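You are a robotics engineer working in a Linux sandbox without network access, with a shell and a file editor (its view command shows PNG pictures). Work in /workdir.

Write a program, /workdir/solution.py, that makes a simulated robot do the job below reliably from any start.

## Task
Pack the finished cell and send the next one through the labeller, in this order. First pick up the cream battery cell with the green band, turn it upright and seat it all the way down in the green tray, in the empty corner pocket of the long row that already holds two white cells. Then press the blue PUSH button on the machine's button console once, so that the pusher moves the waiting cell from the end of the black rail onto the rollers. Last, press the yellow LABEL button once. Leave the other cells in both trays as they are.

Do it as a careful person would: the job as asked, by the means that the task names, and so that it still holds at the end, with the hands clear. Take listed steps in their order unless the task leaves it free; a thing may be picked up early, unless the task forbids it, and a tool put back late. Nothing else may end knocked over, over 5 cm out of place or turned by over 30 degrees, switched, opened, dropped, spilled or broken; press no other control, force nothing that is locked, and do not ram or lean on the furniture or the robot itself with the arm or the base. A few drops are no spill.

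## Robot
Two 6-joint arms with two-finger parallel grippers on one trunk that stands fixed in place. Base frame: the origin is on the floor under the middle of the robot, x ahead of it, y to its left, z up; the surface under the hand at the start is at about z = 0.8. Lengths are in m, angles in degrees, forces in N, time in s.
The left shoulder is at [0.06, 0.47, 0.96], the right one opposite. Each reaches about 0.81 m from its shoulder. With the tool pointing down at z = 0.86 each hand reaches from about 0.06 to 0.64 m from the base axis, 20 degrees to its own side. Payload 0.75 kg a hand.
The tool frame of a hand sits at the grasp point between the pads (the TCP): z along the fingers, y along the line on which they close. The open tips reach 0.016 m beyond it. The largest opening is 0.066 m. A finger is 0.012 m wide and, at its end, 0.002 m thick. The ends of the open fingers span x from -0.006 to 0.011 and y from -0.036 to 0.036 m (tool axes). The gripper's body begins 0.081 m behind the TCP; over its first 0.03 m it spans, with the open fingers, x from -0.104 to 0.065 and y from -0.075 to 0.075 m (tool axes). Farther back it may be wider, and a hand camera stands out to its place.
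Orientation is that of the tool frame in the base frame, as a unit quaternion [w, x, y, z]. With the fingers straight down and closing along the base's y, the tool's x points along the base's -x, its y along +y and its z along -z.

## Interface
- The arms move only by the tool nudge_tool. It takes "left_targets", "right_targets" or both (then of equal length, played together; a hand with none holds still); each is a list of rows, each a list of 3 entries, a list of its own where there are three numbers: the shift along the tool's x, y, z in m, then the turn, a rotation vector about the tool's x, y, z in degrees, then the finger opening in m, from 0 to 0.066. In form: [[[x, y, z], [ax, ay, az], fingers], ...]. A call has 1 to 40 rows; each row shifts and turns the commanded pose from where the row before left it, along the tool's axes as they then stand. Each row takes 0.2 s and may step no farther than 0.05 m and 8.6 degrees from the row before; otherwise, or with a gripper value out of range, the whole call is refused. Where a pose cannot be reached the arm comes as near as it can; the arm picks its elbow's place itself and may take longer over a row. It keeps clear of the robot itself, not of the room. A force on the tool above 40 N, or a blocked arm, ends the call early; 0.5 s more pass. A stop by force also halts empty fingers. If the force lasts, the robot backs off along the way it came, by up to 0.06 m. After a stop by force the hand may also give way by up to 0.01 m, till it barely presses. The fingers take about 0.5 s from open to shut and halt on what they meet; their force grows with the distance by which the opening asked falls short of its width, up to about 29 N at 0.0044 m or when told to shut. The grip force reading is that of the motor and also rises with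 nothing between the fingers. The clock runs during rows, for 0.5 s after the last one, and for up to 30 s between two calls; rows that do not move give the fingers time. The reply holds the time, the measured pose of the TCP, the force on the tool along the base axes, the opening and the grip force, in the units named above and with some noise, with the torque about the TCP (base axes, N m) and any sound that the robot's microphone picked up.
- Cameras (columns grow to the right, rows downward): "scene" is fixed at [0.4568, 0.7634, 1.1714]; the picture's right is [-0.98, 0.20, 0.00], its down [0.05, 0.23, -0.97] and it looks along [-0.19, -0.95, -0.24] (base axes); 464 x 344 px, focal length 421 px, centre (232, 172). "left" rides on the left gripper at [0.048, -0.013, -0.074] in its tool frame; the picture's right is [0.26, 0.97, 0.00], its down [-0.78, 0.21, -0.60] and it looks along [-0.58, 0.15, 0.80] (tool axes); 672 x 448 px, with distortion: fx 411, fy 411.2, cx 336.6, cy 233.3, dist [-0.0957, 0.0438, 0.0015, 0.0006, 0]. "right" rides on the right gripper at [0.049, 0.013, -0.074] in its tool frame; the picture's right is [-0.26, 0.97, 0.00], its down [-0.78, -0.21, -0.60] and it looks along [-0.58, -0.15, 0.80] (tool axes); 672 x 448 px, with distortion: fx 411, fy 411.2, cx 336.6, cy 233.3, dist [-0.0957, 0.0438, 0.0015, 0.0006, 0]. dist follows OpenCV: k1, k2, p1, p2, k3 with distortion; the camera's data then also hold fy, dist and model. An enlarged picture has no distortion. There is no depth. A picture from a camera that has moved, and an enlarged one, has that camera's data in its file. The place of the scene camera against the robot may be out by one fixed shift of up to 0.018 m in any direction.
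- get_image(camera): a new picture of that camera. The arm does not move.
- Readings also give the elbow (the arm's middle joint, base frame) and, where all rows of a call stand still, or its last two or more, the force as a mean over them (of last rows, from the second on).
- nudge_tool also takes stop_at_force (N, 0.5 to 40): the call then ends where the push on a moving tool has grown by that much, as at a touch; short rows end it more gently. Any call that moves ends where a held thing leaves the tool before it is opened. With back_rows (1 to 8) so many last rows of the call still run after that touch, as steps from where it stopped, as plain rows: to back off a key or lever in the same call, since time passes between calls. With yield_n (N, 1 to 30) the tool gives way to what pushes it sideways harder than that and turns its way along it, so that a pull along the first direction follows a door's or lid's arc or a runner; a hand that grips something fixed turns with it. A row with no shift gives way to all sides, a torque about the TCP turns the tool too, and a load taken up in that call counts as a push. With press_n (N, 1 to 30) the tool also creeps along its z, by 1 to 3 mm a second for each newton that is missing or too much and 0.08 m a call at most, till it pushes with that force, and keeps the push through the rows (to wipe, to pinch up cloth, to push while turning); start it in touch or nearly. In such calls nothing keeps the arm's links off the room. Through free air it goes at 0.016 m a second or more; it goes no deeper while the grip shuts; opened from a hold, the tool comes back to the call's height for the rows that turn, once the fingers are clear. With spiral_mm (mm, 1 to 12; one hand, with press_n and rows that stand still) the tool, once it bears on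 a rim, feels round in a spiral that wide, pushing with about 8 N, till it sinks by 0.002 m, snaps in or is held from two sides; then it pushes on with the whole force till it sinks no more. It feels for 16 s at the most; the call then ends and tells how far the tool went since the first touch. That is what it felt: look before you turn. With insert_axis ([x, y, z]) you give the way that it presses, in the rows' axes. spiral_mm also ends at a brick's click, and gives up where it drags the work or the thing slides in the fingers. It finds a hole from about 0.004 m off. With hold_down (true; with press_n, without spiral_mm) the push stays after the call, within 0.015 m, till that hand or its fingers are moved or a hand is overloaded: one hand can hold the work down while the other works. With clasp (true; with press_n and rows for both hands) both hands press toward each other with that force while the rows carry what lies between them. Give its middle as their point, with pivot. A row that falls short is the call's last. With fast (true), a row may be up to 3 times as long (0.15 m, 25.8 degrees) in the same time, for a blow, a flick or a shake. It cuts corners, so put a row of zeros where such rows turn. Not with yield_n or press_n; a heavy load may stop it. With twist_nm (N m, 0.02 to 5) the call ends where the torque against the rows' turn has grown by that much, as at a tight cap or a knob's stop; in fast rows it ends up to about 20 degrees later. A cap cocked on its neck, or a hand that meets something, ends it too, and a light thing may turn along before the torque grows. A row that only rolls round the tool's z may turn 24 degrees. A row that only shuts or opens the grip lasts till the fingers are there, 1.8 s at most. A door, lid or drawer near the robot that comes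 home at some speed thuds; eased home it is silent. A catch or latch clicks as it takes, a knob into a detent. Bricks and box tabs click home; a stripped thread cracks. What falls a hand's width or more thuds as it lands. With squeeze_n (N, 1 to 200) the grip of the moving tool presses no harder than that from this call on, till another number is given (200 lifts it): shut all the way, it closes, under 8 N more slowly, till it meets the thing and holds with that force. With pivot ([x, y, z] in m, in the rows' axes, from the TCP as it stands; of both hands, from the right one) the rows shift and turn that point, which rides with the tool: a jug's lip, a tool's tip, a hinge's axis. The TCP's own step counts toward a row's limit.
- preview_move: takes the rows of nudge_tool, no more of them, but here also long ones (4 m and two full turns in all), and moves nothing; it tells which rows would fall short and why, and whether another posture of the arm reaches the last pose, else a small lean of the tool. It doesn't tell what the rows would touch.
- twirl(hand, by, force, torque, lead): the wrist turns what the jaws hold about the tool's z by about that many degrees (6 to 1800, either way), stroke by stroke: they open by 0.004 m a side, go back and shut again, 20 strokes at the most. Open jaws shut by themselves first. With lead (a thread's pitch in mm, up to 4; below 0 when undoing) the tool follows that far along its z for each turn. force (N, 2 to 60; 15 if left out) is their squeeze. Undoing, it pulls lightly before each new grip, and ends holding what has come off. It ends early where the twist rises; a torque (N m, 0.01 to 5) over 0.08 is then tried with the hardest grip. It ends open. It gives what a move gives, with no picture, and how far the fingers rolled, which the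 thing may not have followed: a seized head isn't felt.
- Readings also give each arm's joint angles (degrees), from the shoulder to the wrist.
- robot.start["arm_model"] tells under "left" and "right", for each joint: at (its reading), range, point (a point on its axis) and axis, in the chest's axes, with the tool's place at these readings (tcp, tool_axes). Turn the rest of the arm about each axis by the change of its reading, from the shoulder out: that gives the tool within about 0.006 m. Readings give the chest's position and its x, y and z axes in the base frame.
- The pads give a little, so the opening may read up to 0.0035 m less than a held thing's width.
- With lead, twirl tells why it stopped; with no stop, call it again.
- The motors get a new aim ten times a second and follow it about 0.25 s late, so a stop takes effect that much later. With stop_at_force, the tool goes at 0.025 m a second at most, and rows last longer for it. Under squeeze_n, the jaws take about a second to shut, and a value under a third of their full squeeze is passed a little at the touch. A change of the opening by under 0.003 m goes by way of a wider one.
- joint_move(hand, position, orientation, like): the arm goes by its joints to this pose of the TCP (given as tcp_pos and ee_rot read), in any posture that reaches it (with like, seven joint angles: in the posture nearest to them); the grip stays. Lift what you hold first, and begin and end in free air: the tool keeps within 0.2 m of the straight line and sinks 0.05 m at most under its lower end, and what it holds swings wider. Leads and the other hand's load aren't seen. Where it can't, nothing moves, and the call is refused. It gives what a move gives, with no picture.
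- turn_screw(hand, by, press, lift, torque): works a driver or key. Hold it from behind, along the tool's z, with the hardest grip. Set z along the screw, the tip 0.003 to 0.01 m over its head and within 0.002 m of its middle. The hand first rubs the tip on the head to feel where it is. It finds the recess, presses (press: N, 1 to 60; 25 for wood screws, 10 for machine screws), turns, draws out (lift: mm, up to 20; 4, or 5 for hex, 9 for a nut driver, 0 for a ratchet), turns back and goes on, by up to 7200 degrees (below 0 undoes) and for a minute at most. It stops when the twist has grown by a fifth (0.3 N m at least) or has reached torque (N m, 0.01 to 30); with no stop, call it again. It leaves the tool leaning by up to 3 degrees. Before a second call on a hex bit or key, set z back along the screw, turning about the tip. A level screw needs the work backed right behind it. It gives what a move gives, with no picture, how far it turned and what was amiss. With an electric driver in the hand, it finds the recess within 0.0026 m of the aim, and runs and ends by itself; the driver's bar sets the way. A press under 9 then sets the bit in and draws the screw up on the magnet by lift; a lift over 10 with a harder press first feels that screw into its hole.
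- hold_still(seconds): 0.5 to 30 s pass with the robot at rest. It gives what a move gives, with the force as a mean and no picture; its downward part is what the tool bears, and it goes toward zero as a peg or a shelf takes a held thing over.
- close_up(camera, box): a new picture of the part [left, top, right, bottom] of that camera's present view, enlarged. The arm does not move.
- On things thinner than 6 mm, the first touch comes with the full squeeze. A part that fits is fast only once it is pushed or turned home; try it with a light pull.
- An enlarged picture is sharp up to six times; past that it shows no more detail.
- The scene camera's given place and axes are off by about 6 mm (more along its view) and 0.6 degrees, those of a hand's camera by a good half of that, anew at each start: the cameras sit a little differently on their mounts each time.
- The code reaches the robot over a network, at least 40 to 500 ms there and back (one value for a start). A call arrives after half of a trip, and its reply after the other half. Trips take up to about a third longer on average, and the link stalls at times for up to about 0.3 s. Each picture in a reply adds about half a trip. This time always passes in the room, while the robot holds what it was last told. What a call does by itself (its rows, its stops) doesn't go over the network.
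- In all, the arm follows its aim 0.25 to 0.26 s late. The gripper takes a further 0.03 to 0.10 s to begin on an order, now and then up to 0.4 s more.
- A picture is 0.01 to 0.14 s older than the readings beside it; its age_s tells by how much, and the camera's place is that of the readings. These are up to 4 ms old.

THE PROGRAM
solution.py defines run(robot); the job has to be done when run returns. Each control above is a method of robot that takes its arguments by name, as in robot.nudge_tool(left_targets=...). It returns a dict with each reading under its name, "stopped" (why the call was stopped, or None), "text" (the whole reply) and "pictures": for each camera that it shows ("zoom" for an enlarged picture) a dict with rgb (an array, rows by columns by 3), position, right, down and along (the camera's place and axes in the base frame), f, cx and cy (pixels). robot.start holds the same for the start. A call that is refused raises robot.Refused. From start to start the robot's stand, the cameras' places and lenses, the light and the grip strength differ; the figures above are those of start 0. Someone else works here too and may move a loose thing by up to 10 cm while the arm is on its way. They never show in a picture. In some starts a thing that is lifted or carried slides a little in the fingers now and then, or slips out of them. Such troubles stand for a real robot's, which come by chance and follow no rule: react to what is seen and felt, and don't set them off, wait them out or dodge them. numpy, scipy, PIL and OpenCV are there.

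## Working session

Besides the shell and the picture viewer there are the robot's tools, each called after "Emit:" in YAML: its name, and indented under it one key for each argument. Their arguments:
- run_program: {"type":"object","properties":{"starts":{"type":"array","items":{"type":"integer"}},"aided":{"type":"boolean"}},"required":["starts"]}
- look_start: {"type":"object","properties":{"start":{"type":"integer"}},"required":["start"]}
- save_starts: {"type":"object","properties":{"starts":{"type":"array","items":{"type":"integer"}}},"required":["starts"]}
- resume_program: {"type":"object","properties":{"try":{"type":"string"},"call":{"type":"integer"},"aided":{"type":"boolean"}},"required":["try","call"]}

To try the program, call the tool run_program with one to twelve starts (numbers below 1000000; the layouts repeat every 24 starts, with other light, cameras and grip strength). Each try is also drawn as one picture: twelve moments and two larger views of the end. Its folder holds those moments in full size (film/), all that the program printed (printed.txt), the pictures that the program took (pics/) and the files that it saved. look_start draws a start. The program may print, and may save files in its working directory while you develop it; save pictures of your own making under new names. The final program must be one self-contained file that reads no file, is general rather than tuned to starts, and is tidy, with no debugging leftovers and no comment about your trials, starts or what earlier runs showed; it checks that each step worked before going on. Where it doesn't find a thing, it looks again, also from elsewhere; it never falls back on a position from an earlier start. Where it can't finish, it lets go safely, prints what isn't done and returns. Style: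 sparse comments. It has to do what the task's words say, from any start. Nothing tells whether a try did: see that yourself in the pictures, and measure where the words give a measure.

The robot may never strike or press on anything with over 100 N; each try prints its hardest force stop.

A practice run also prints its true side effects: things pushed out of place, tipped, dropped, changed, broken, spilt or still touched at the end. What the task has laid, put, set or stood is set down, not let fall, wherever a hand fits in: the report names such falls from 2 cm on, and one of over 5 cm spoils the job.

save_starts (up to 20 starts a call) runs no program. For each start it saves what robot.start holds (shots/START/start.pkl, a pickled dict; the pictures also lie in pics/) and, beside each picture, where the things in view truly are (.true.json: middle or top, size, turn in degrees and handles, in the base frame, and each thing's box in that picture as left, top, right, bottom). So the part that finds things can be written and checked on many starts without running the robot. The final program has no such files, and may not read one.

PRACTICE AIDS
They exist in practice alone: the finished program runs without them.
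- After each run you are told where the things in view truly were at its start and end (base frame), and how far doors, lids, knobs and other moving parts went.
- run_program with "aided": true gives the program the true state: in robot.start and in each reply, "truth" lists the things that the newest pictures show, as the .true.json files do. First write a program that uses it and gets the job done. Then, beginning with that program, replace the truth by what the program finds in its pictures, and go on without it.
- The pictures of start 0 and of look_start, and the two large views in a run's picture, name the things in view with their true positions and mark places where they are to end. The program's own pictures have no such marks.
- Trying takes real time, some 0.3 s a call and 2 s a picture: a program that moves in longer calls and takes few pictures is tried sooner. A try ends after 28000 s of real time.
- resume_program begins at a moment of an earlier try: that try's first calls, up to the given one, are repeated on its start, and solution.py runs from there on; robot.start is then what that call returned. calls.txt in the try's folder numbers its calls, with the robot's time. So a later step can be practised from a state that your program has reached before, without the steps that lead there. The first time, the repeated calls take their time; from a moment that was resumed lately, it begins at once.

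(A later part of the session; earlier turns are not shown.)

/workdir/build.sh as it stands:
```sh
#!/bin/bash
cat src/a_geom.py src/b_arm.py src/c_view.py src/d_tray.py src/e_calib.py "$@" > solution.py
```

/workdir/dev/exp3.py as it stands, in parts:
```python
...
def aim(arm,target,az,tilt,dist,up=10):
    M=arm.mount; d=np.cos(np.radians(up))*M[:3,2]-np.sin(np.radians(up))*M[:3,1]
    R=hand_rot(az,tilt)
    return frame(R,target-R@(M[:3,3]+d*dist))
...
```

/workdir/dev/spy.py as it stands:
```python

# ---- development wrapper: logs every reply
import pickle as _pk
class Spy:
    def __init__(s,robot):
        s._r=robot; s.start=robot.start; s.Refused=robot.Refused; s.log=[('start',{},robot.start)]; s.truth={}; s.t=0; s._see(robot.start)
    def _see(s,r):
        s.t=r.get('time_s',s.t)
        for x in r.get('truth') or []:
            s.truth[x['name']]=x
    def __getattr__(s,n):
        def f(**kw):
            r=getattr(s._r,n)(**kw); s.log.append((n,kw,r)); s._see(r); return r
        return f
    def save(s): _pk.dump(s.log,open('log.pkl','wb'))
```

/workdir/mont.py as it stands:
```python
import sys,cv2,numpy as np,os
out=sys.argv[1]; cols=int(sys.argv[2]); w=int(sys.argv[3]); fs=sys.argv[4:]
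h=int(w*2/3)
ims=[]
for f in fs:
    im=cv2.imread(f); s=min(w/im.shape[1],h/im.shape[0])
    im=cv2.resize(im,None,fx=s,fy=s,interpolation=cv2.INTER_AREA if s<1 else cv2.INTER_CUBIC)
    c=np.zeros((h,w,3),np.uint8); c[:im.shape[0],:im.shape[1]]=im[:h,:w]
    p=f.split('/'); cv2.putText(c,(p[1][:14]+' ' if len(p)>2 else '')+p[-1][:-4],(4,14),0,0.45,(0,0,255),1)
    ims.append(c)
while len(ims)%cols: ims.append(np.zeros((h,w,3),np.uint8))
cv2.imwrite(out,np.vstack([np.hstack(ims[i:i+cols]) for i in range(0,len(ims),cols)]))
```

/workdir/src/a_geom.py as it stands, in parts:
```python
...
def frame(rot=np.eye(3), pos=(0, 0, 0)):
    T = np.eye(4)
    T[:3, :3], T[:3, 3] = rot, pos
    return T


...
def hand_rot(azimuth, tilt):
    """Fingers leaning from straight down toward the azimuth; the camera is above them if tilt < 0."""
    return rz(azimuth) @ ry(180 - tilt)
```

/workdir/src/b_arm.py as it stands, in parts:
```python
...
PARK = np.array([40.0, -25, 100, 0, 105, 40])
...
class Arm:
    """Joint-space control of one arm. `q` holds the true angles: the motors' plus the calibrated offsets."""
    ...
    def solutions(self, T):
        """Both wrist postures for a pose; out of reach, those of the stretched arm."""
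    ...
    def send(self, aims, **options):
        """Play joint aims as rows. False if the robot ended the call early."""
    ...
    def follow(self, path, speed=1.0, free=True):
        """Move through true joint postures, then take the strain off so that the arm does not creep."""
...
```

View /workdir/start0/pics/000_scene.png

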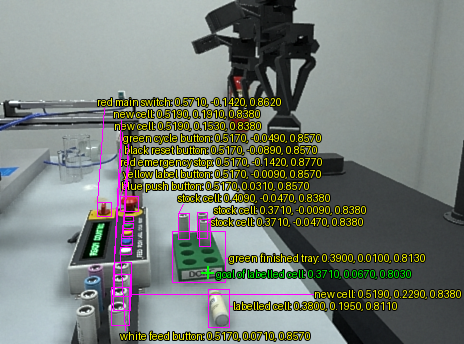

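```bash
cd /workdir && ls runs runs/008_start9 runs/008_start9/pics && cat runs/008_start9/printed.txt && cat runs/008_start8/printed.txt && python3 mont.py /tmp/m.png 3 500 shots/0/pics/*left.png shots/0/pics/*right.png shots/0/pics/*scene.png shots/1/pics/*left.png shots/1/pics/*right.png shots/1/pics/*scene.png shots/2/pics/*left.png shots/2/pics/*right.png shots/2/pics/*scene.png; cat dev/t_track.py
```

```text
runs:
002_start1
004_start0
005_start1
006_start3
006_start4
007_start3
007_start4
007_start5
007_start6
007_start7
008_start8
008_start9

runs/008_start9:
calls.txt
film
film.png
log.pkl
pics
printed.txt
solution.py

runs/008_start9/pics:
000_left.json
000_left.png
000_right.json
000_right.png
000_scene.json
000_scene.png
004_left.json
004_left.png
006_left.json
006_left.png
010_left.json
010_left.png
014_right.json
014_right.png
017_right.json
017_right.png
020_right.json
020_right.png
026_left.json
026_left.png
028_left.json
028_left.png
030_left.json
030_left.png
034_left.json
034_left.png
036_left.json
036_left.png
038_left.json
038_left.png
041_left.json
041_left.png
044_left.json
044_left.png
046_left.json
046_left.png
049_left.json
049_left.png
052_left.json
052_left.png
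054_left.json
054_left.png
056_left.json
056_left.png
060_left.json
060_left.png
view True miss [-0.9 -0.4 -0.3] [ 0.  -0.2  0.1] 
view True miss [ 0.7 -0.3  1.2] [-0.1 -0.  -0.2] 
view True miss [-0.4  0.9 -2.5] [-0.3 -0.2 -0.4] 
left True [-0.   0.1 -0.3 -0.9 -1.1 -2.1] [ 0.1 -4.9 -5.1] [396.8 -38.6   0.1]
view True miss [-0.4 -1.9 -4.5] [ 0.2  0.6 -0. ] 
view True miss [1.3 1.4 1.2] [ 0.2 -0.5  0.1] 
view True miss [-1.   0.3 -2.2] [-0.1 -0.3 -0.6] 
right True [ 1.2  0.7 -0.5 -4.1 -1.5  1. ] [-1.7 -2.1 -7.2] [397.8 -40.5   0.3]
above True miss [-0.6 -0.3 -0.7] [ 0.  -0.1  0.2] 
([0.38, 0.145, 0.811], 0.0, 90)
hover True miss [-0.1  0.6 -0.9] [-0.4  0.1  0.1] 
([0.38, 0.145, 0.811], 0.0, 90)
near True miss [-1.6  1.1 -9.9] [-0.8 -0.4  0.3] 
([0.38, 0.145, 0.811], 0.0, 90)
at True miss [ 0.6 -0.7 -1.9] [ 0.1 -0.2  0.1] 
at True miss [0.1 0.4 0.2] [-0.1 -0.1 -0. ] 
([0.38, 0.145, 0.811], 0.0, 90)
grip 0.0201 32.7
([0.38, 0.145, 0.811], 0.0, 90)
lift True miss [ 0.6 -0.2 -3.1] [-0.1 -0.2  0.1] 
([0.38, 0.144, 0.837], 0.0, 90) 0.0201
lift True miss [ 0.6 -0.1  0.8] [-0.  -0.1 -0.2] 
([0.38, 0.144, 0.901], 0.0, 90) 0.0201
turned True miss [-0.2 -0.   5.2] [ 0.5 -0.2  0.2] 
([0.37, 0.016, 0.914], 31.0, 0) 0.0201
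20 True miss [-1.5  1.8 -2. ] [-0.2 -0.3 -0.1] 
([0.369, 0.018, 0.877], 31.0, 0) 0.0201
5 True miss [0.5 0.  0.5] [ 0.1 -0.  -0.1] 
5 True miss [-1.5  1.1 -1. ] [-0.3 -0.3 -0. ] 
([0.369, 0.017, 0.863], 31.0, 0) 0.0201
-8 True miss [ 1.1 -0.8  1.3] [0.2 0.2 0.1] 
([0.371, 0.015, 0.852], 31.0, 0) 0.0201
-25 True miss [ 1.4 -1.6  3.7] [ 0.2  0.5 -0. ] 
([0.372, 0.014, 0.838], 31.0, 1) 0.0201
([0.372, 0.014, 0.838], 31.0, 0)
back True miss [ 0.2 -0.7  3.4] [0.3 0.7 0.1] 
([0.372, 0.014, 0.838], 31.0, 0)
view True miss [-0.4  1.3  2.2] [-0.2 -0.4  0.2] 
view True miss [ 0.3 -0.9 -1.8] [ 0.2  0.  -0.2] 
view True miss [ 1.2 -2.1  0.3] [ 0.1  0.1 -0.1] 
left True [ 0.  -0.2 -0.   1.6  0.8  0.1] [-3.3  0.4 -1.3] [381.6 -94.1  -0. ]
view True miss [ 1.9 -0.2 -0.5] [ 0.2  0.2 -0.3] 
view True miss [ 1.4 -0.9 -1.4] [0.5 0.2 0.4] 
view True miss [-3.   2.6 -1.9] [ 0.5 -0.4 -0.6] 
right True [-0.8 -0.3  0.7  0.7  3.4 -3.9] [ 0.8 -2.   1.9] [379.5 -93.8  -0.3]
above True miss [ -2.1  -3.1 -24.2] [-1.3  2.   0.3] 
([0.38, 0.095, 0.811], 0.0, 90)
hover True miss [2.  1.1 0.1] [ 0.5 -0.5 -0.1] 
([0.38, 0.095, 0.811], 0.0, 90)
near True miss [ 0.8  3.3 14.6] [ 0.4 -1.1 -0.6] 
([0.38, 0.095, 0.811], 0.0, 90)
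at True miss [-0.7 -0.5  2.1] [ 0.3 -0.   0. ] 
at True miss [0.1 0.3 0.7] [ 0.1 -0.2 -0.2] 
([0.38, 0.095, 0.811], 0.0, 90)
grip 0.0203 29.6
([0.379, 0.095, 0.811], -2.0, 90)
lift True miss [-1.2 -1.3 -6.7] [-0.3  0.7  0. ] 
([0.377, 0.094, 0.833], -1.0, 89) 0.0203
lift True miss [ 1.1  1.7 -3. ] [-0.1  0.2  0.1] 
([0.379, 0.097, 0.897], -1.0, 90) 0.0203
turned True miss [-1.4 -0.6  3.3] [ 0.3 -0.2  0.2] 
([0.367, -0.03, 0.911], 109.0, 2) 0.0201
20 True miss [-0.2 -0.3 -0.5] [ 0.2 -0.1 -0.2] 
([0.368, -0.03, 0.877], 109.0, 1) 0.0201
5 True miss [ 0.2  0.4 -0.7] [-0.4  0.  -0.3] 
5 True miss [ 0.6  0.8 -1.2] [-0.1  0.1  0.2] 
([0.369, -0.03, 0.861], 109.0, 2) 0.0201
-8 True miss [ 1.5  0.7 11.1] [0.7 1.  0.4] 
([0.37, -0.03, 0.861], 109.0, 2) 0.0201
up True miss [-0.1 -0.3  3.3] [0.4 0.  0.3] 
import sys,pickle
sys.path.insert(0,'/workdir/dev')
import kin0
for f in ('a_geom',): exec(open(f'/workdir/src/{f}.py').read())
np.set_printoptions(precision=2,suppress=True,linewidth=200)
log=pickle.load(open(sys.argv[1]+'/log.pkl','rb'))
cmd={h:frame(*kin0.pose(log[0][2],h)[::-1]) for h in ('left','right')}
for i,(n,kw,r) in enumerate(log):
    if n!='nudge_tool': continue
    h='left' if 'left_targets' in kw else 'right'
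    Q=[]
    for row in kw[h+'_targets']:
        cmd[h]=cmd[h]@twist(np.r_[row[0],np.radians(row[1])]); Q.append(kin0.ik(h,cmd[h][:3,3],cmd[h][:3,:3]))
    q=kin0.ik(h,*kin0.pose(r,h))
    if h==sys.argv[2]:
        print(i,len(Q),r['time_s'],'q',q.round(),'push-q',Q[-2]-q if Q[-2] is not None else None,'end-q',Q[-1]-q if Q[-1] is not None else None, [l for l in r['text'].split('\n') if not l.startswith(('left','right','chest','time'))])
```

View /tmp/m.png

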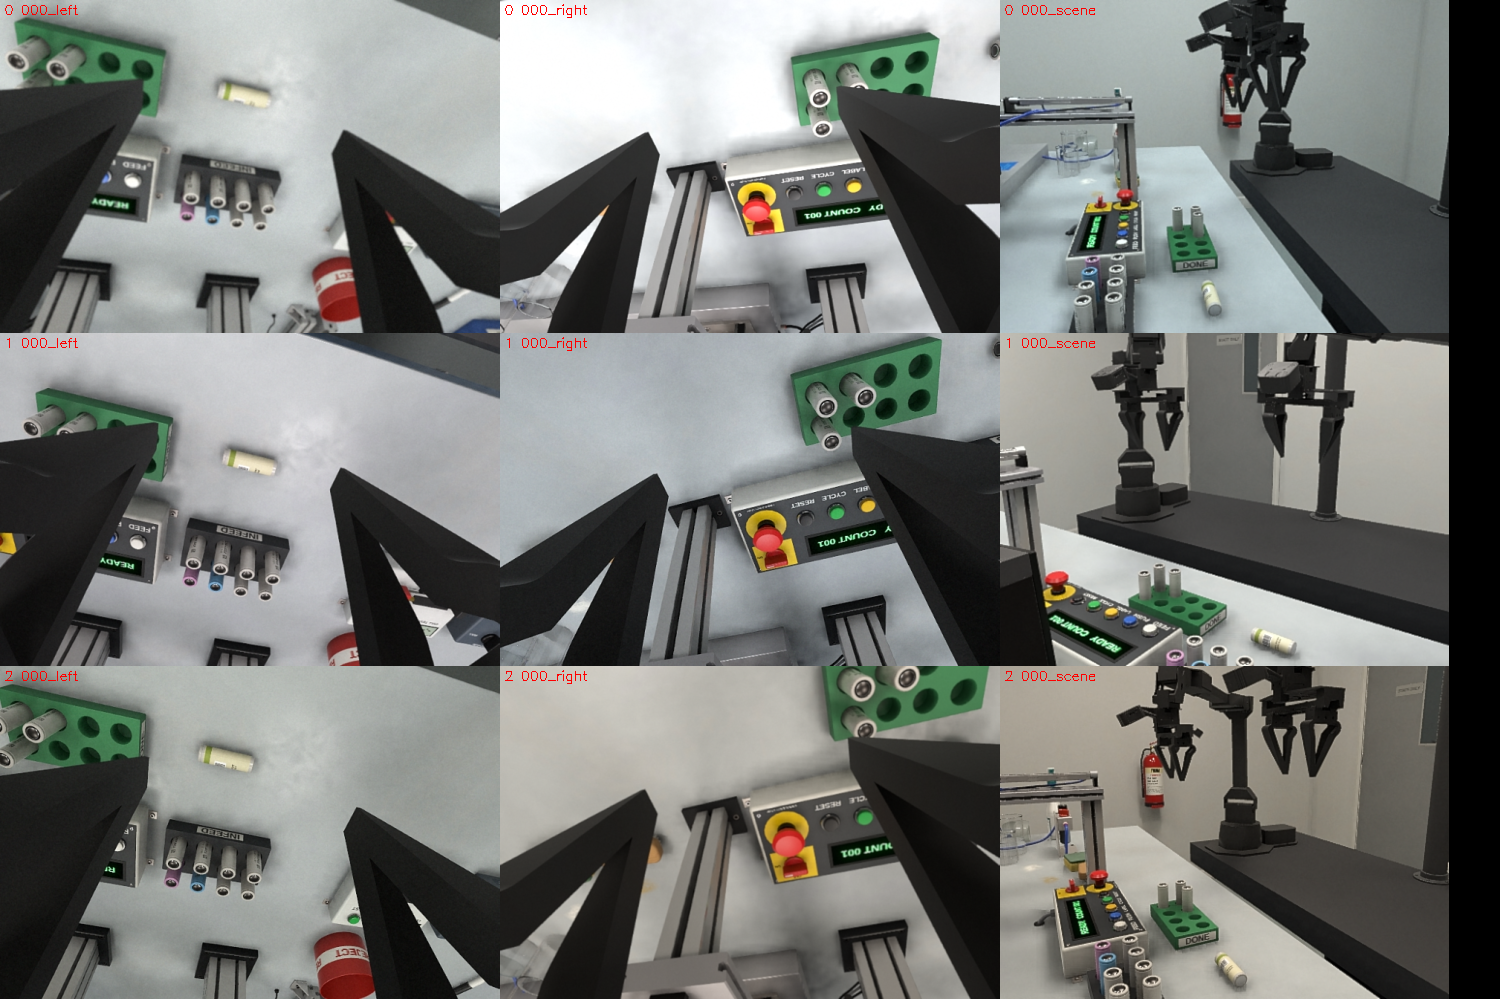

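```bash
cd /workdir && python3 mont.py /tmp/m2.png 3 560 runs/008_start9/pics/{004_left,006_left,010_left,014_right,017_right,020_right,028_left,046_left,052_left}.png; python3 dev/t_track.py runs/008_start8 right
```

```text
1 12 3.2 q [ 40. -26. 101.   0. 105.  40.] push-q [ 0.64 -0.38 -0.05 -0.02  0.37  0.76] end-q [ 0.44  0.77 -0.6  -0.37  0.12  0.46] []
10 15 37.4 q [ 59.  -5. 110.  -6.  61.  20.] push-q [ 0.27  0.89  0.4  -0.07 -0.48 -0.14] end-q [-0.    0.   -0.05  0.22 -0.16  0.25] []
12 16 42.9 q [ 31.   4. 107.  20.  56. -65.] push-q [-0.17  0.73 -0.51  0.29 -0.11 -0.36] end-q [ 0.11 -0.09 -0.07  0.03  0.25 -0.06] []
14 31 51.7 q [ 72.  12. 105. -52.  54. -79.] push-q [-0.    0.3  -0.38  0.22 -0.39 -0.55] end-q [-0.28 -0.51  0.1   0.52 -0.05 -0.25] []
16 40 62.6 q [ 44. -21. 100.  -7.  96.  30.] push-q [ 0.26  0.49 -0.89 -0.82 -0.05 -2.56] end-q [-0.39 -0.29 -1.01  0.26  0.96  0.07] []
17 9 65.4 q [ 41. -25.  99.  -1. 102.  44.] push-q [-0.19 -0.55 -0.54  0.35  0.52  0.23] end-q [ 0.03  0.26 -0.03  0.01  0.18 -0.08] []
18 26 71.7 q [ 58.  59.  22.   7.  85. -27.] push-q [ 0.2  -1.81  0.87  0.68 -1.31 -0.28] end-q [-0.01 -2.41  1.07  0.33 -0.84  0.02] []
20 10 75.5 q [ 53.  39.  75.  32.  37. -54.] push-q [-0.14 -2.53  0.63  0.88  0.06 -0.36] end-q [ 0.07 -1.78  0.11  0.52  0.17 -0.12] []
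22 6 78.5 q [ 54.  42.  72.  32.  36. -54.] push-q [ 0.24  0.15  0.02  0.81 -0.49 -0.28] end-q [ 0.03 -0.6   0.51  0.47 -0.4  -0.07] []
24 6 81.5 q [ 55.  47.  70.  32.  34. -53.] push-q [ 0.19  0.44 -0.5   0.4  -0.08 -0.21] end-q [-0.02 -0.61 -0.1   0.73  0.02 -0.42] []
25 3 83.1 q [ 55.  47.  70.  32.  34. -54.] push-q [-0.15  0.42 -0.45  0.78  0.13 -0.16] end-q [ 0.03 -0.66 -0.    0.49  0.05 -0.01] []
27 3 85.8 q [ 55.  47.  70.  32.  34. -54.] push-q [ 0.05 -0.64 -0.04  0.46  0.06  0.04] end-q [ 0.05 -0.64 -0.04  0.46  0.06  0.04] []
29 7 88.9 q [ 55.  45.  69.  30.  38. -51.] push-q [ 0.14 -2.32 -0.55  0.51  0.04 -0.11] end-q [-0.04 -1.24 -0.07  0.78 -0.1  -0.21] []
31 7 92.0 q [ 55.  41.  64.  26.  45. -45.] push-q [ 0.08 -2.97  0.31  0.57 -0.24 -0.28] end-q [-0.1  -1.76  0.8   0.8  -0.37 -0.38] []
33 32 100.2 q [ 75.  33.  82. -60.  68. -67.] push-q [ 0.16 -2.22  0.39 -0.02 -0.05 -0.19] end-q [-0.02 -0.96 -0.04  0.2  -0.17 -0.09] []
35 6 103.2 q [ 75.  37.  84. -61.  66. -63.] push-q [0.22 0.4  0.12 0.07 0.04 0.07] end-q [ 0.03 -0.85 -0.3   0.29  0.15 -0.02] []
37 4 105.7 q [ 75.  39.  83. -62.  65. -62.] push-q [ 0.2   0.    0.74 -0.11 -0.52  0.48] end-q [ 0.01 -1.29  0.34  0.11 -0.44  0.38] []
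38 3 107.3 q [ 75.  39.  83. -62.  65. -61.] push-q [ 0.02 -2.74  0.83  0.1  -0.38  0.04] end-q [ 0.02 -1.48  0.41  0.33 -0.27 -0.1 ] []
40 7 110.4 q [ 75.  38.  84. -64.  64. -59.] push-q [ 0.17  1.2   0.37  0.98 -0.57  0.13] end-q [-0.02 -0.15 -0.06  1.2  -0.45  0.  ] []
42 5 113.3 q [ 75.  35.  83. -61.  66. -64.] push-q [ 0.2  -2.06 -0.58  0.56  0.15 -0.18] end-q [ 0.02 -0.72 -0.13  0.34  0.02 -0.05] []
```

View /tmp/m2.png

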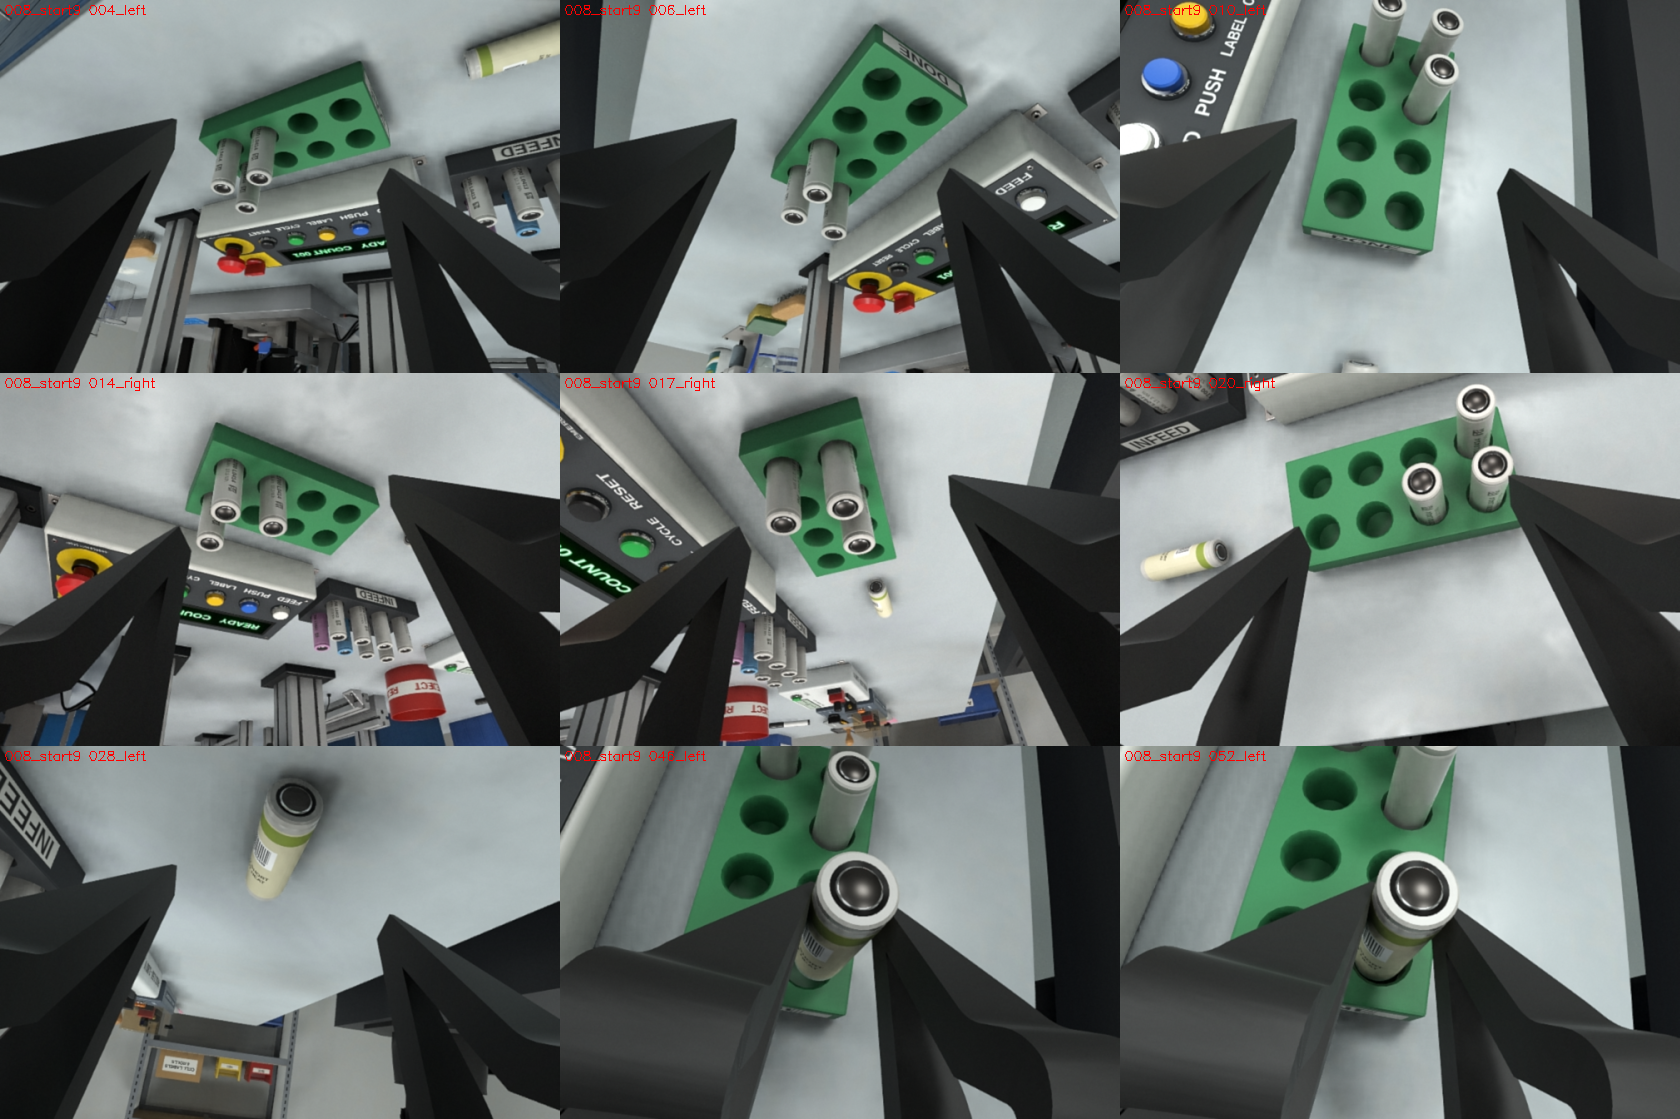

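```bash
cd /workdir && cat > dev/exp4.py <<'EOF'
def main(robot):
    L,R=Arm(robot,'left'),Arm(robot,'right')
    out=[]
    L.follow([PARK]);R.follow([PARK])
    for A,Ts in ((L,[frame(hand_rot(90,35),[.38,.17,.95]),frame(hand_rot(90,-55),[.37,.03,.98]),frame(hand_rot(-30,10),[.3,.25,1.0]),None]),
                 (R,[frame(hand_rot(90,35),[.38,.07,.95]),frame(hand_rot(170,-55),[.37,-.03,.98]),frame(hand_rot(40,30),[.5,0,1.0]),None])):
        for T in Ts:
            q=PARK.copy() if T is None else A.solutions(T)[0]
            A.follow([q],0.7,False)
            def ramp(to,n,tag):
                a=A.aim.copy(); A.send([a+(to-a)*t for t in np.arange(1,n+1)/n]); out.append((A.side,tag,A.reply['time_s'],A.aim.copy(),A.motors.copy(),A.reply[A.side+'_force']))
            ramp(q-4,8,'pre')
            for s in (1,-1):
                ramp(q+(2 if s>0 else -5),10,'ramp%+d'%s)
                ramp(A.aim,1,'hold'); ramp(A.aim,10,'hold')
                for k in range(2): ramp(A.aim+s*.15,1,'step')
                ramp(A.aim+s*.6,2,'step')
                ramp(A.aim-s*np.array([.2,1.1,.55,.35,.25,.3]),1,'relax'); ramp(A.aim,10,'hold')
            ramp(q,10,'back')
    _pk.dump(out,open('fric.pkl','wb'))
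EOF
./build.sh dev/spy.py dev/exp4.py
```

```text
(no output)
```

Emit:
run_program:
  starts: [0,4,8]
  aided: true

```text
start 0: the program crashed; ended at 0 s after 0 calls; force stops 0; side effects: none; picture: runs/009_start0/film.png
truly, at the start (base frame, m): labelled cell middle [0.38, 0.195, 0.811], turned 0.0 degrees; green finished tray pocket two top [0.371, 0.067, 0.803], turned 180.0 degrees; blue push button middle [0.517, 0.031, 0.857], slid to -0.0 (shut 0.0, open 0.003); yellow label button middle [0.517, -0.009, 0.857], slid to -0.0 (shut 0.0, open 0.003); stock cell middle [0.371, -0.047, 0.838], turned -90.0 degrees; stock cell middle [0.371, -0.009, 0.838], turned -90.0 degrees; stock cell middle [0.409, -0.047, 0.838], turned -90.0 degrees; green finished tray middle [0.39, 0.01, 0.813], turned 180.0 degrees; red emergency stop middle [0.517, -0.142, 0.877], slid to 0.0 (shut 0.0, open 0.006); black reset button middle [0.517, -0.089, 0.857], slid to -0.0 (shut 0.0, open 0.003); green cycle button middle [0.517, -0.049, 0.857], slid to -0.0 (shut 0.0, open 0.003); white feed button middle [0.517, 0.071, 0.857], slid to -0.0 (shut 0.0, open 0.003); new cell middle [0.519, 0.153, 0.838], turned -61.0 degrees; new cell middle [0.519, 0.191, 0.838], turned -99.0 degrees; red main switch middle [0.571, -0.142, 0.862], turned to 90.0 degrees (shut 0.0, open 90.0); new cell middle [0.519, 0.229, 0.838], turned 94.0 degrees
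truly, at the end (base frame, m): labelled cell middle [0.38, 0.195, 0.811], turned 0.0 degrees; green finished tray pocket two top [0.371, 0.067, 0.803], turned 180.0 degrees; blue push button middle [0.517, 0.031, 0.857], slid to -0.0 (shut 0.0, open 0.003); yellow label button middle [0.517, -0.009, 0.857], slid to -0.0 (shut 0.0, open 0.003); stock cell middle [0.371, -0.047, 0.838], turned -90.0 degrees; stock cell middle [0.371, -0.009, 0.838], turned -90.0 degrees; stock cell middle [0.409, -0.047, 0.838], turned -90.0 degrees; green finished tray middle [0.39, 0.01, 0.813], turned 180.0 degrees; red emergency stop middle [0.517, -0.142, 0.877], slid to 0.0 (shut 0.0, open 0.006); black reset button middle [0.517, -0.089, 0.857], slid to -0.0 (shut 0.0, open 0.003); green cycle button middle [0.517, -0.049, 0.857], slid to -0.0 (shut 0.0, open 0.003); white feed button middle [0.517, 0.071, 0.857], slid to -0.0 (shut 0.0, open 0.003); new cell middle [0.519, 0.153, 0.838], turned -61.0 degrees; new cell middle [0.519, 0.191, 0.838], turned -99.0 degrees; red main switch middle [0.571, -0.142, 0.862], turned to 90.0 degrees (shut 0.0, open 90.0); new cell middle [0.519, 0.229, 0.838], turned 94.0 degrees
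truly, parts that move: blue push button slides from 0 (shut) to 3 (open) mm: -0 at the start, -0 to -0 on the way, -0 at the end; yellow label button slides from 0 (shut) to 3 (open) mm: -0 at the start, -0 to -0 on the way, -0 at the end; red emergency stop slides from 0 (shut) to 6 (open) mm: 0 at the start, 0 to 0 on the way, 0 at the end; black reset button slides from 0 (shut) to 3 (open) mm: -0 at the start, -0 to -0 on the way, -0 at the end; green cycle button slides from 0 (shut) to 3 (open) mm: -0 at the start, -0 to -0 on the way, -0 at the end; white feed button slides from 0 (shut) to 3 (open) mm: -0 at the start, -0 to -0 on the way, -0 at the end; red main switch turns from 0 (shut) to 90 (open) degrees: 90 at the start, 90 to 90 on the way, 90 at the end
Traceback (most recent call last):
KeyError: 'run'

start 4: the program crashed; ended at 0 s after 0 calls; force stops 0; side effects: none; picture: runs/009_start4/film.png
truly, at the start (base frame, m): labelled cell middle [0.38, 0.145, 0.811], turned 0.0 degrees; green finished tray pocket two top [0.371, 0.017, 0.803], turned 180.0 degrees; blue push button middle [0.517, -0.019, 0.857], slid to -0.0 (shut 0.0, open 0.003); yellow label button middle [0.517, -0.059, 0.857], slid to -0.0 (shut 0.0, open 0.003); stock cell middle [0.371, -0.097, 0.838], turned -90.0 degrees; stock cell middle [0.371, -0.059, 0.838], turned -90.0 degrees; stock cell middle [0.409, -0.097, 0.838], turned -90.0 degrees; green finished tray middle [0.39, -0.04, 0.813], turned 180.0 degrees; new cell middle [0.519, 0.179, 0.838], turned 94.0 degrees; new cell middle [0.519, 0.141, 0.838], turned -99.0 degrees; new cell middle [0.519, 0.217, 0.838], turned -111.0 degrees; new cell middle [0.519, 0.103, 0.838], turned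 -61.0 degrees; red emergency stop middle [0.517, -0.192, 0.877], slid to 0.0 (shut 0.0, open 0.006); white feed button middle [0.517, 0.021, 0.857], slid to -0.0 (shut 0.0, open 0.003); black reset button middle [0.517, -0.139, 0.857], slid to -0.0 (shut 0.0, open 0.003); green cycle button middle [0.517, -0.099, 0.857], slid to -0.0 (shut 0.0, open 0.003)
truly, at the end (base frame, m): labelled cell middle [0.38, 0.145, 0.811], turned 0.0 degrees; green finished tray pocket two top [0.371, 0.017, 0.803], turned 180.0 degrees; blue push button middle [0.517, -0.019, 0.857], slid to -0.0 (shut 0.0, open 0.003); yellow label button middle [0.517, -0.059, 0.857], slid to -0.0 (shut 0.0, open 0.003); stock cell middle [0.371, -0.097, 0.838], turned -90.0 degrees; stock cell middle [0.371, -0.059, 0.838], turned -90.0 degrees; stock cell middle [0.409, -0.097, 0.838], turned -90.0 degrees; green finished tray middle [0.39, -0.04, 0.813], turned 180.0 degrees; new cell middle [0.519, 0.179, 0.838], turned 94.0 degrees; new cell middle [0.519, 0.141, 0.838], turned -99.0 degrees; new cell middle [0.519, 0.217, 0.838], turned -111.0 degrees; new cell middle [0.519, 0.103, 0.838], turned -61.0 degrees; red emergency stop middle [0.517, -0.192, 0.877], slid to 0.0 (shut 0.0, open 0.006); white feed button middle [0.517, 0.021, 0.857], slid to -0.0 (shut 0.0, open 0.003); black reset button middle [0.517, -0.139, 0.857], slid to -0.0 (shut 0.0, open 0.003); green cycle button middle [0.517, -0.099, 0.857], slid to -0.0 (shut 0.0, open 0.003)
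truly, parts that move: blue push button slides from 0 (shut) to 3 (open) mm: -0 at the start, -0 to -0 on the way, -0 at the end; yellow label button slides from 0 (shut) to 3 (open) mm: -0 at the start, -0 to -0 on the way, -0 at the end; red emergency stop slides from 0 (shut) to 6 (open) mm: 0 at the start, 0 to 0 on the way, 0 at the end; white feed button slides from 0 (shut) to 3 (open) mm: -0 at the start, -0 to -0 on the way, -0 at the end; black reset button slides from 0 (shut) to 3 (open) mm: -0 at the start, -0 to -0 on the way, -0 at the end; green cycle button slides from 0 (shut) to 3 (open) mm: -0 at the start, -0 to -0 on the way, -0 at the end
Traceback (most recent call last):
KeyError: 'run'

start 8: the program crashed; ended at 0 s after 0 calls; force stops 0; side effects: none; picture: runs/009_start8/film.png
truly, at the start (base frame, m): labelled cell middle [0.38, 0.095, 0.811], turned 0.0 degrees; green finished tray pocket two top [0.371, -0.033, 0.803], turned -180.0 degrees; blue push button middle [0.517, -0.069, 0.857], slid to -0.0 (shut 0.0, open 0.003); yellow label button middle [0.517, -0.109, 0.857], slid to -0.0 (shut 0.0, open 0.003); stock cell middle [0.371, -0.147, 0.838], turned -90.0 degrees; red emergency stop middle [0.517, -0.242, 0.877], slid to 0.0 (shut 0.0, open 0.006); stock cell middle [0.409, -0.147, 0.838], turned -90.0 degrees; stock cell middle [0.371, -0.109, 0.838], turned -90.0 degrees; black reset button middle [0.517, -0.189, 0.857], slid to -0.0 (shut 0.0, open 0.003); green cycle button middle [0.517, -0.149, 0.857], slid to -0.0 (shut 0.0, open 0.003); green finished tray middle [0.39, -0.09, 0.813], turned -180.0 degrees; red main switch middle [0.571, -0.242, 0.862], turned to 90.0 degrees (shut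 0.0, open 90.0); white feed button middle [0.517, -0.029, 0.857], slid to -0.0 (shut 0.0, open 0.003); new cell middle [0.519, 0.091, 0.838], turned -99.0 degrees; new cell middle [0.519, 0.129, 0.838], turned 94.0 degrees; new cell middle [0.519, 0.053, 0.838], turned -61.0 degrees
truly, at the end (base frame, m): labelled cell middle [0.38, 0.095, 0.811], turned 0.0 degrees; green finished tray pocket two top [0.371, -0.033, 0.803], turned -180.0 degrees; blue push button middle [0.517, -0.069, 0.857], slid to -0.0 (shut 0.0, open 0.003); yellow label button middle [0.517, -0.109, 0.857], slid to -0.0 (shut 0.0, open 0.003); stock cell middle [0.371, -0.147, 0.838], turned -90.0 degrees; red emergency stop middle [0.517, -0.242, 0.877], slid to 0.0 (shut 0.0, open 0.006); stock cell middle [0.409, -0.147, 0.838], turned -90.0 degrees; stock cell middle [0.371, -0.109, 0.838], turned -90.0 degrees; black reset button middle [0.517, -0.189, 0.857], slid to -0.0 (shut 0.0, open 0.003); green cycle button middle [0.517, -0.149, 0.857], slid to -0.0 (shut 0.0, open 0.003); green finished tray middle [0.39, -0.09, 0.813], turned -180.0 degrees; red main switch middle [0.571, -0.242, 0.862], turned to 90.0 degrees (shut 0.0, open 90.0); white feed button middle [0.517, -0.029, 0.857], slid to -0.0 (shut 0.0, open 0.003); new cell middle [0.519, 0.091, 0.838], turned -99.0 degrees; new cell middle [0.519, 0.129, 0.838], turned 94.0 degrees; new cell middle [0.519, 0.053, 0.838], turned -61.0 degrees
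truly, parts that move: blue push button slides from 0 (shut) to 3 (open) mm: -0 at the start, -0 to -0 on the way, -0 at the end; yellow label button slides from 0 (shut) to 3 (open) mm: -0 at the start, -0 to -0 on the way, -0 at the end; red emergency stop slides from 0 (shut) to 6 (open) mm: 0 at the start, 0 to 0 on the way, 0 at the end; black reset button slides from 0 (shut) to 3 (open) mm: -0 at the start, -0 to -0 on the way, -0 at the end; green cycle button slides from 0 (shut) to 3 (open) mm: -0 at the start, -0 to -0 on the way, -0 at the end; red main switch turns from 0 (shut) to 90 (open) degrees: 90 at the start, 90 to 90 on the way, 90 at the end; white feed button slides from 0 (shut) to 3 (open) mm: -0 at the start, -0 to -0 on the way, -0 at the end
Traceback (most recent call last):
KeyError: 'run'
```

```bash
cd /workdir && head -5 dev/exp3.py > dev/run_main.py && cat > build.sh <<'EOF'
#!/bin/bash
cat src/[a-z]_*.py "$@" > solution.py
python3 -c "import runpy; assert 'run' in runpy.run_path('solution.py')" && (python3 -m pyflakes solution.py 2>/dev/null; wc -l solution.py)
EOF
./build.sh dev/spy.py dev/run_main.py dev/exp4.py
```

```text
674 solution.py
```

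Emit:
run_program:
  starts: [0,4]
  aided: true

```text
start 0: the program ran to its end; ended at 353 s after 157 calls; force stops 0; side effects: none; picture: runs/010_start0/film.png
truly, at the start (base frame, m): labelled cell middle [0.38, 0.195, 0.811], turned 0.0 degrees; green finished tray pocket two top [0.371, 0.067, 0.803], turned 180.0 degrees; blue push button middle [0.517, 0.031, 0.857], slid to -0.0 (shut 0.0, open 0.003); yellow label button middle [0.517, -0.009, 0.857], slid to -0.0 (shut 0.0, open 0.003); stock cell middle [0.371, -0.047, 0.838], turned -90.0 degrees; stock cell middle [0.371, -0.009, 0.838], turned -90.0 degrees; stock cell middle [0.409, -0.047, 0.838], turned -90.0 degrees; green finished tray middle [0.39, 0.01, 0.813], turned 180.0 degrees; red emergency stop middle [0.517, -0.142, 0.877], slid to 0.0 (shut 0.0, open 0.006); black reset button middle [0.517, -0.089, 0.857], slid to -0.0 (shut 0.0, open 0.003); green cycle button middle [0.517, -0.049, 0.857], slid to -0.0 (shut 0.0, open 0.003); white feed button middle [0.517, 0.071, 0.857], slid to -0.0 (shut 0.0, open 0.003); new cell middle [0.519, 0.153, 0.838], turned -61.0 degrees; new cell middle [0.519, 0.191, 0.838], turned -99.0 degrees; red main switch middle [0.571, -0.142, 0.862], turned to 90.0 degrees (shut 0.0, open 90.0); new cell middle [0.519, 0.229, 0.838], turned 94.0 degrees
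truly, at the end (base frame, m): labelled cell middle [0.38, 0.195, 0.811], turned 0.0 degrees; green finished tray pocket two top [0.371, 0.067, 0.803], turned 180.0 degrees; blue push button middle [0.517, 0.031, 0.857], slid to -0.0 (shut 0.0, open 0.003); yellow label button middle [0.517, -0.009, 0.857], slid to -0.0 (shut 0.0, open 0.003); new cell middle [0.519, 0.267, 0.838], turned -111.0 degrees; red tester probe middle [0.522, 0.48, 0.856], slid to 0.0 (shut 0.0, open 0.013); new cell middle [0.519, 0.229, 0.838], turned 94.0 degrees; cleaning brush middle [0.52, -0.37, 0.817], turned -96.0 degrees; red emergency stop middle [0.517, -0.142, 0.877], slid to 0.0 (shut 0.0, open 0.006); stock cell middle [0.371, -0.047, 0.838], turned -90.0 degrees; new cell middle [0.519, 0.191, 0.838], turned -99.0 degrees; new cell middle [0.557, 0.267, 0.838], turned 129.0 degrees; stock cell middle [0.409, -0.047, 0.838], turned -90.0 degrees; new cell middle [0.519, 0.153, 0.838], turned -61.0 degrees; new cell middle [0.557, 0.229, 0.838], turned 46.0 degrees
truly, parts that move: blue push button slides from 0 (shut) to 3 (open) mm: -0 at the start, -0 to -0 on the way, -0 at the end; yellow label button slides from 0 (shut) to 3 (open) mm: -0 at the start, -0 to -0 on the way, -0 at the end; red emergency stop slides from 0 (shut) to 6 (open) mm: 0 at the start, 0 to 0 on the way, 0 at the end; black reset button slides from 0 (shut) to 3 (open) mm: -0 at the start, -0 to -0 on the way, -0 at the end; green cycle button slides from 0 (shut) to 3 (open) mm: -0 at the start, -0 to -0 on the way, -0 at the end; white feed button slides from 0 (shut) to 3 (open) mm: -0 at the start, -0 to -0 on the way, -0 at the end; red main switch turns from 0 (shut) to 90 (open) degrees: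 90 at the start, 90 to 90 on the way, 90 at the end; red tester probe slides from 0 (shut) to 13 (open) mm: 0 at the start, 0 to 0 on the way, 0 at the end

start 4: the program ran to its end; ended at 323 s after 157 calls; force stops 0; side effects: none; picture: runs/010_start4/film.png
truly, at the start (base frame, m): labelled cell middle [0.38, 0.145, 0.811], turned 0.0 degrees; green finished tray pocket two top [0.371, 0.017, 0.803], turned 180.0 degrees; blue push button middle [0.517, -0.019, 0.857], slid to -0.0 (shut 0.0, open 0.003); yellow label button middle [0.517, -0.059, 0.857], slid to -0.0 (shut 0.0, open 0.003); stock cell middle [0.371, -0.097, 0.838], turned -90.0 degrees; stock cell middle [0.371, -0.059, 0.838], turned -90.0 degrees; stock cell middle [0.409, -0.097, 0.838], turned -90.0 degrees; green finished tray middle [0.39, -0.04, 0.813], turned 180.0 degrees; new cell middle [0.519, 0.179, 0.838], turned 94.0 degrees; new cell middle [0.519, 0.141, 0.838], turned -99.0 degrees; new cell middle [0.519, 0.217, 0.838], turned -111.0 degrees; new cell middle [0.519, 0.103, 0.838], turned -61.0 degrees; red emergency stop middle [0.517, -0.192, 0.877], slid to 0.0 (shut 0.0, open 0.006); white feed button middle [0.517, 0.021, 0.857], slid to -0.0 (shut 0.0, open 0.003); black reset button middle [0.517, -0.139, 0.857], slid to -0.0 (shut 0.0, open 0.003); green cycle button middle [0.517, -0.099, 0.857], slid to -0.0 (shut 0.0, open 0.003)
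truly, at the end (base frame, m): labelled cell middle [0.38, 0.145, 0.811], turned 0.0 degrees; green finished tray pocket two top [0.371, 0.017, 0.803], turned 180.0 degrees; blue push button middle [0.517, -0.019, 0.857], slid to -0.0 (shut 0.0, open 0.003); yellow label button middle [0.517, -0.059, 0.857], slid to -0.0 (shut 0.0, open 0.003); stock cell middle [0.371, -0.097, 0.838], turned -90.0 degrees; red emergency stop middle [0.517, -0.192, 0.877], slid to 0.0 (shut 0.0, open 0.006); stock cell middle [0.409, -0.097, 0.838], turned -90.0 degrees; red tester probe middle [0.522, 0.43, 0.856], slid to 0.0 (shut 0.0, open 0.013); stock cell middle [0.371, -0.059, 0.838], turned -90.0 degrees; new cell middle [0.519, 0.217, 0.838], turned -111.0 degrees; cleaning brush middle [0.52, -0.42, 0.817], turned -96.0 degrees; new cell middle [0.519, 0.179, 0.838], turned 94.0 degrees
truly, parts that move: blue push button slides from 0 (shut) to 3 (open) mm: -0 at the start, -0 to -0 on the way, -0 at the end; yellow label button slides from 0 (shut) to 3 (open) mm: -0 at the start, -0 to -0 on the way, -0 at the end; red emergency stop slides from 0 (shut) to 6 (open) mm: 0 at the start, 0 to 0 on the way, 0 at the end; white feed button slides from 0 (shut) to 3 (open) mm: -0 at the start, -0 to -0 on the way, -0 at the end; black reset button slides from 0 (shut) to 3 (open) mm: -0 at the start, -0 to -0 on the way, -0 at the end; green cycle button slides from 0 (shut) to 3 (open) mm: -0 at the start, -0 to -0 on the way, -0 at the end; red main switch turns from 0 (shut) to 90 (open) degrees: 90 at the start, 90 to 90 on the way, 90 at the end; red tester probe slides from 0 (shut) to 13 (open) mm: 0 at the start, 0 to 0 on the way, 0 at the end
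```

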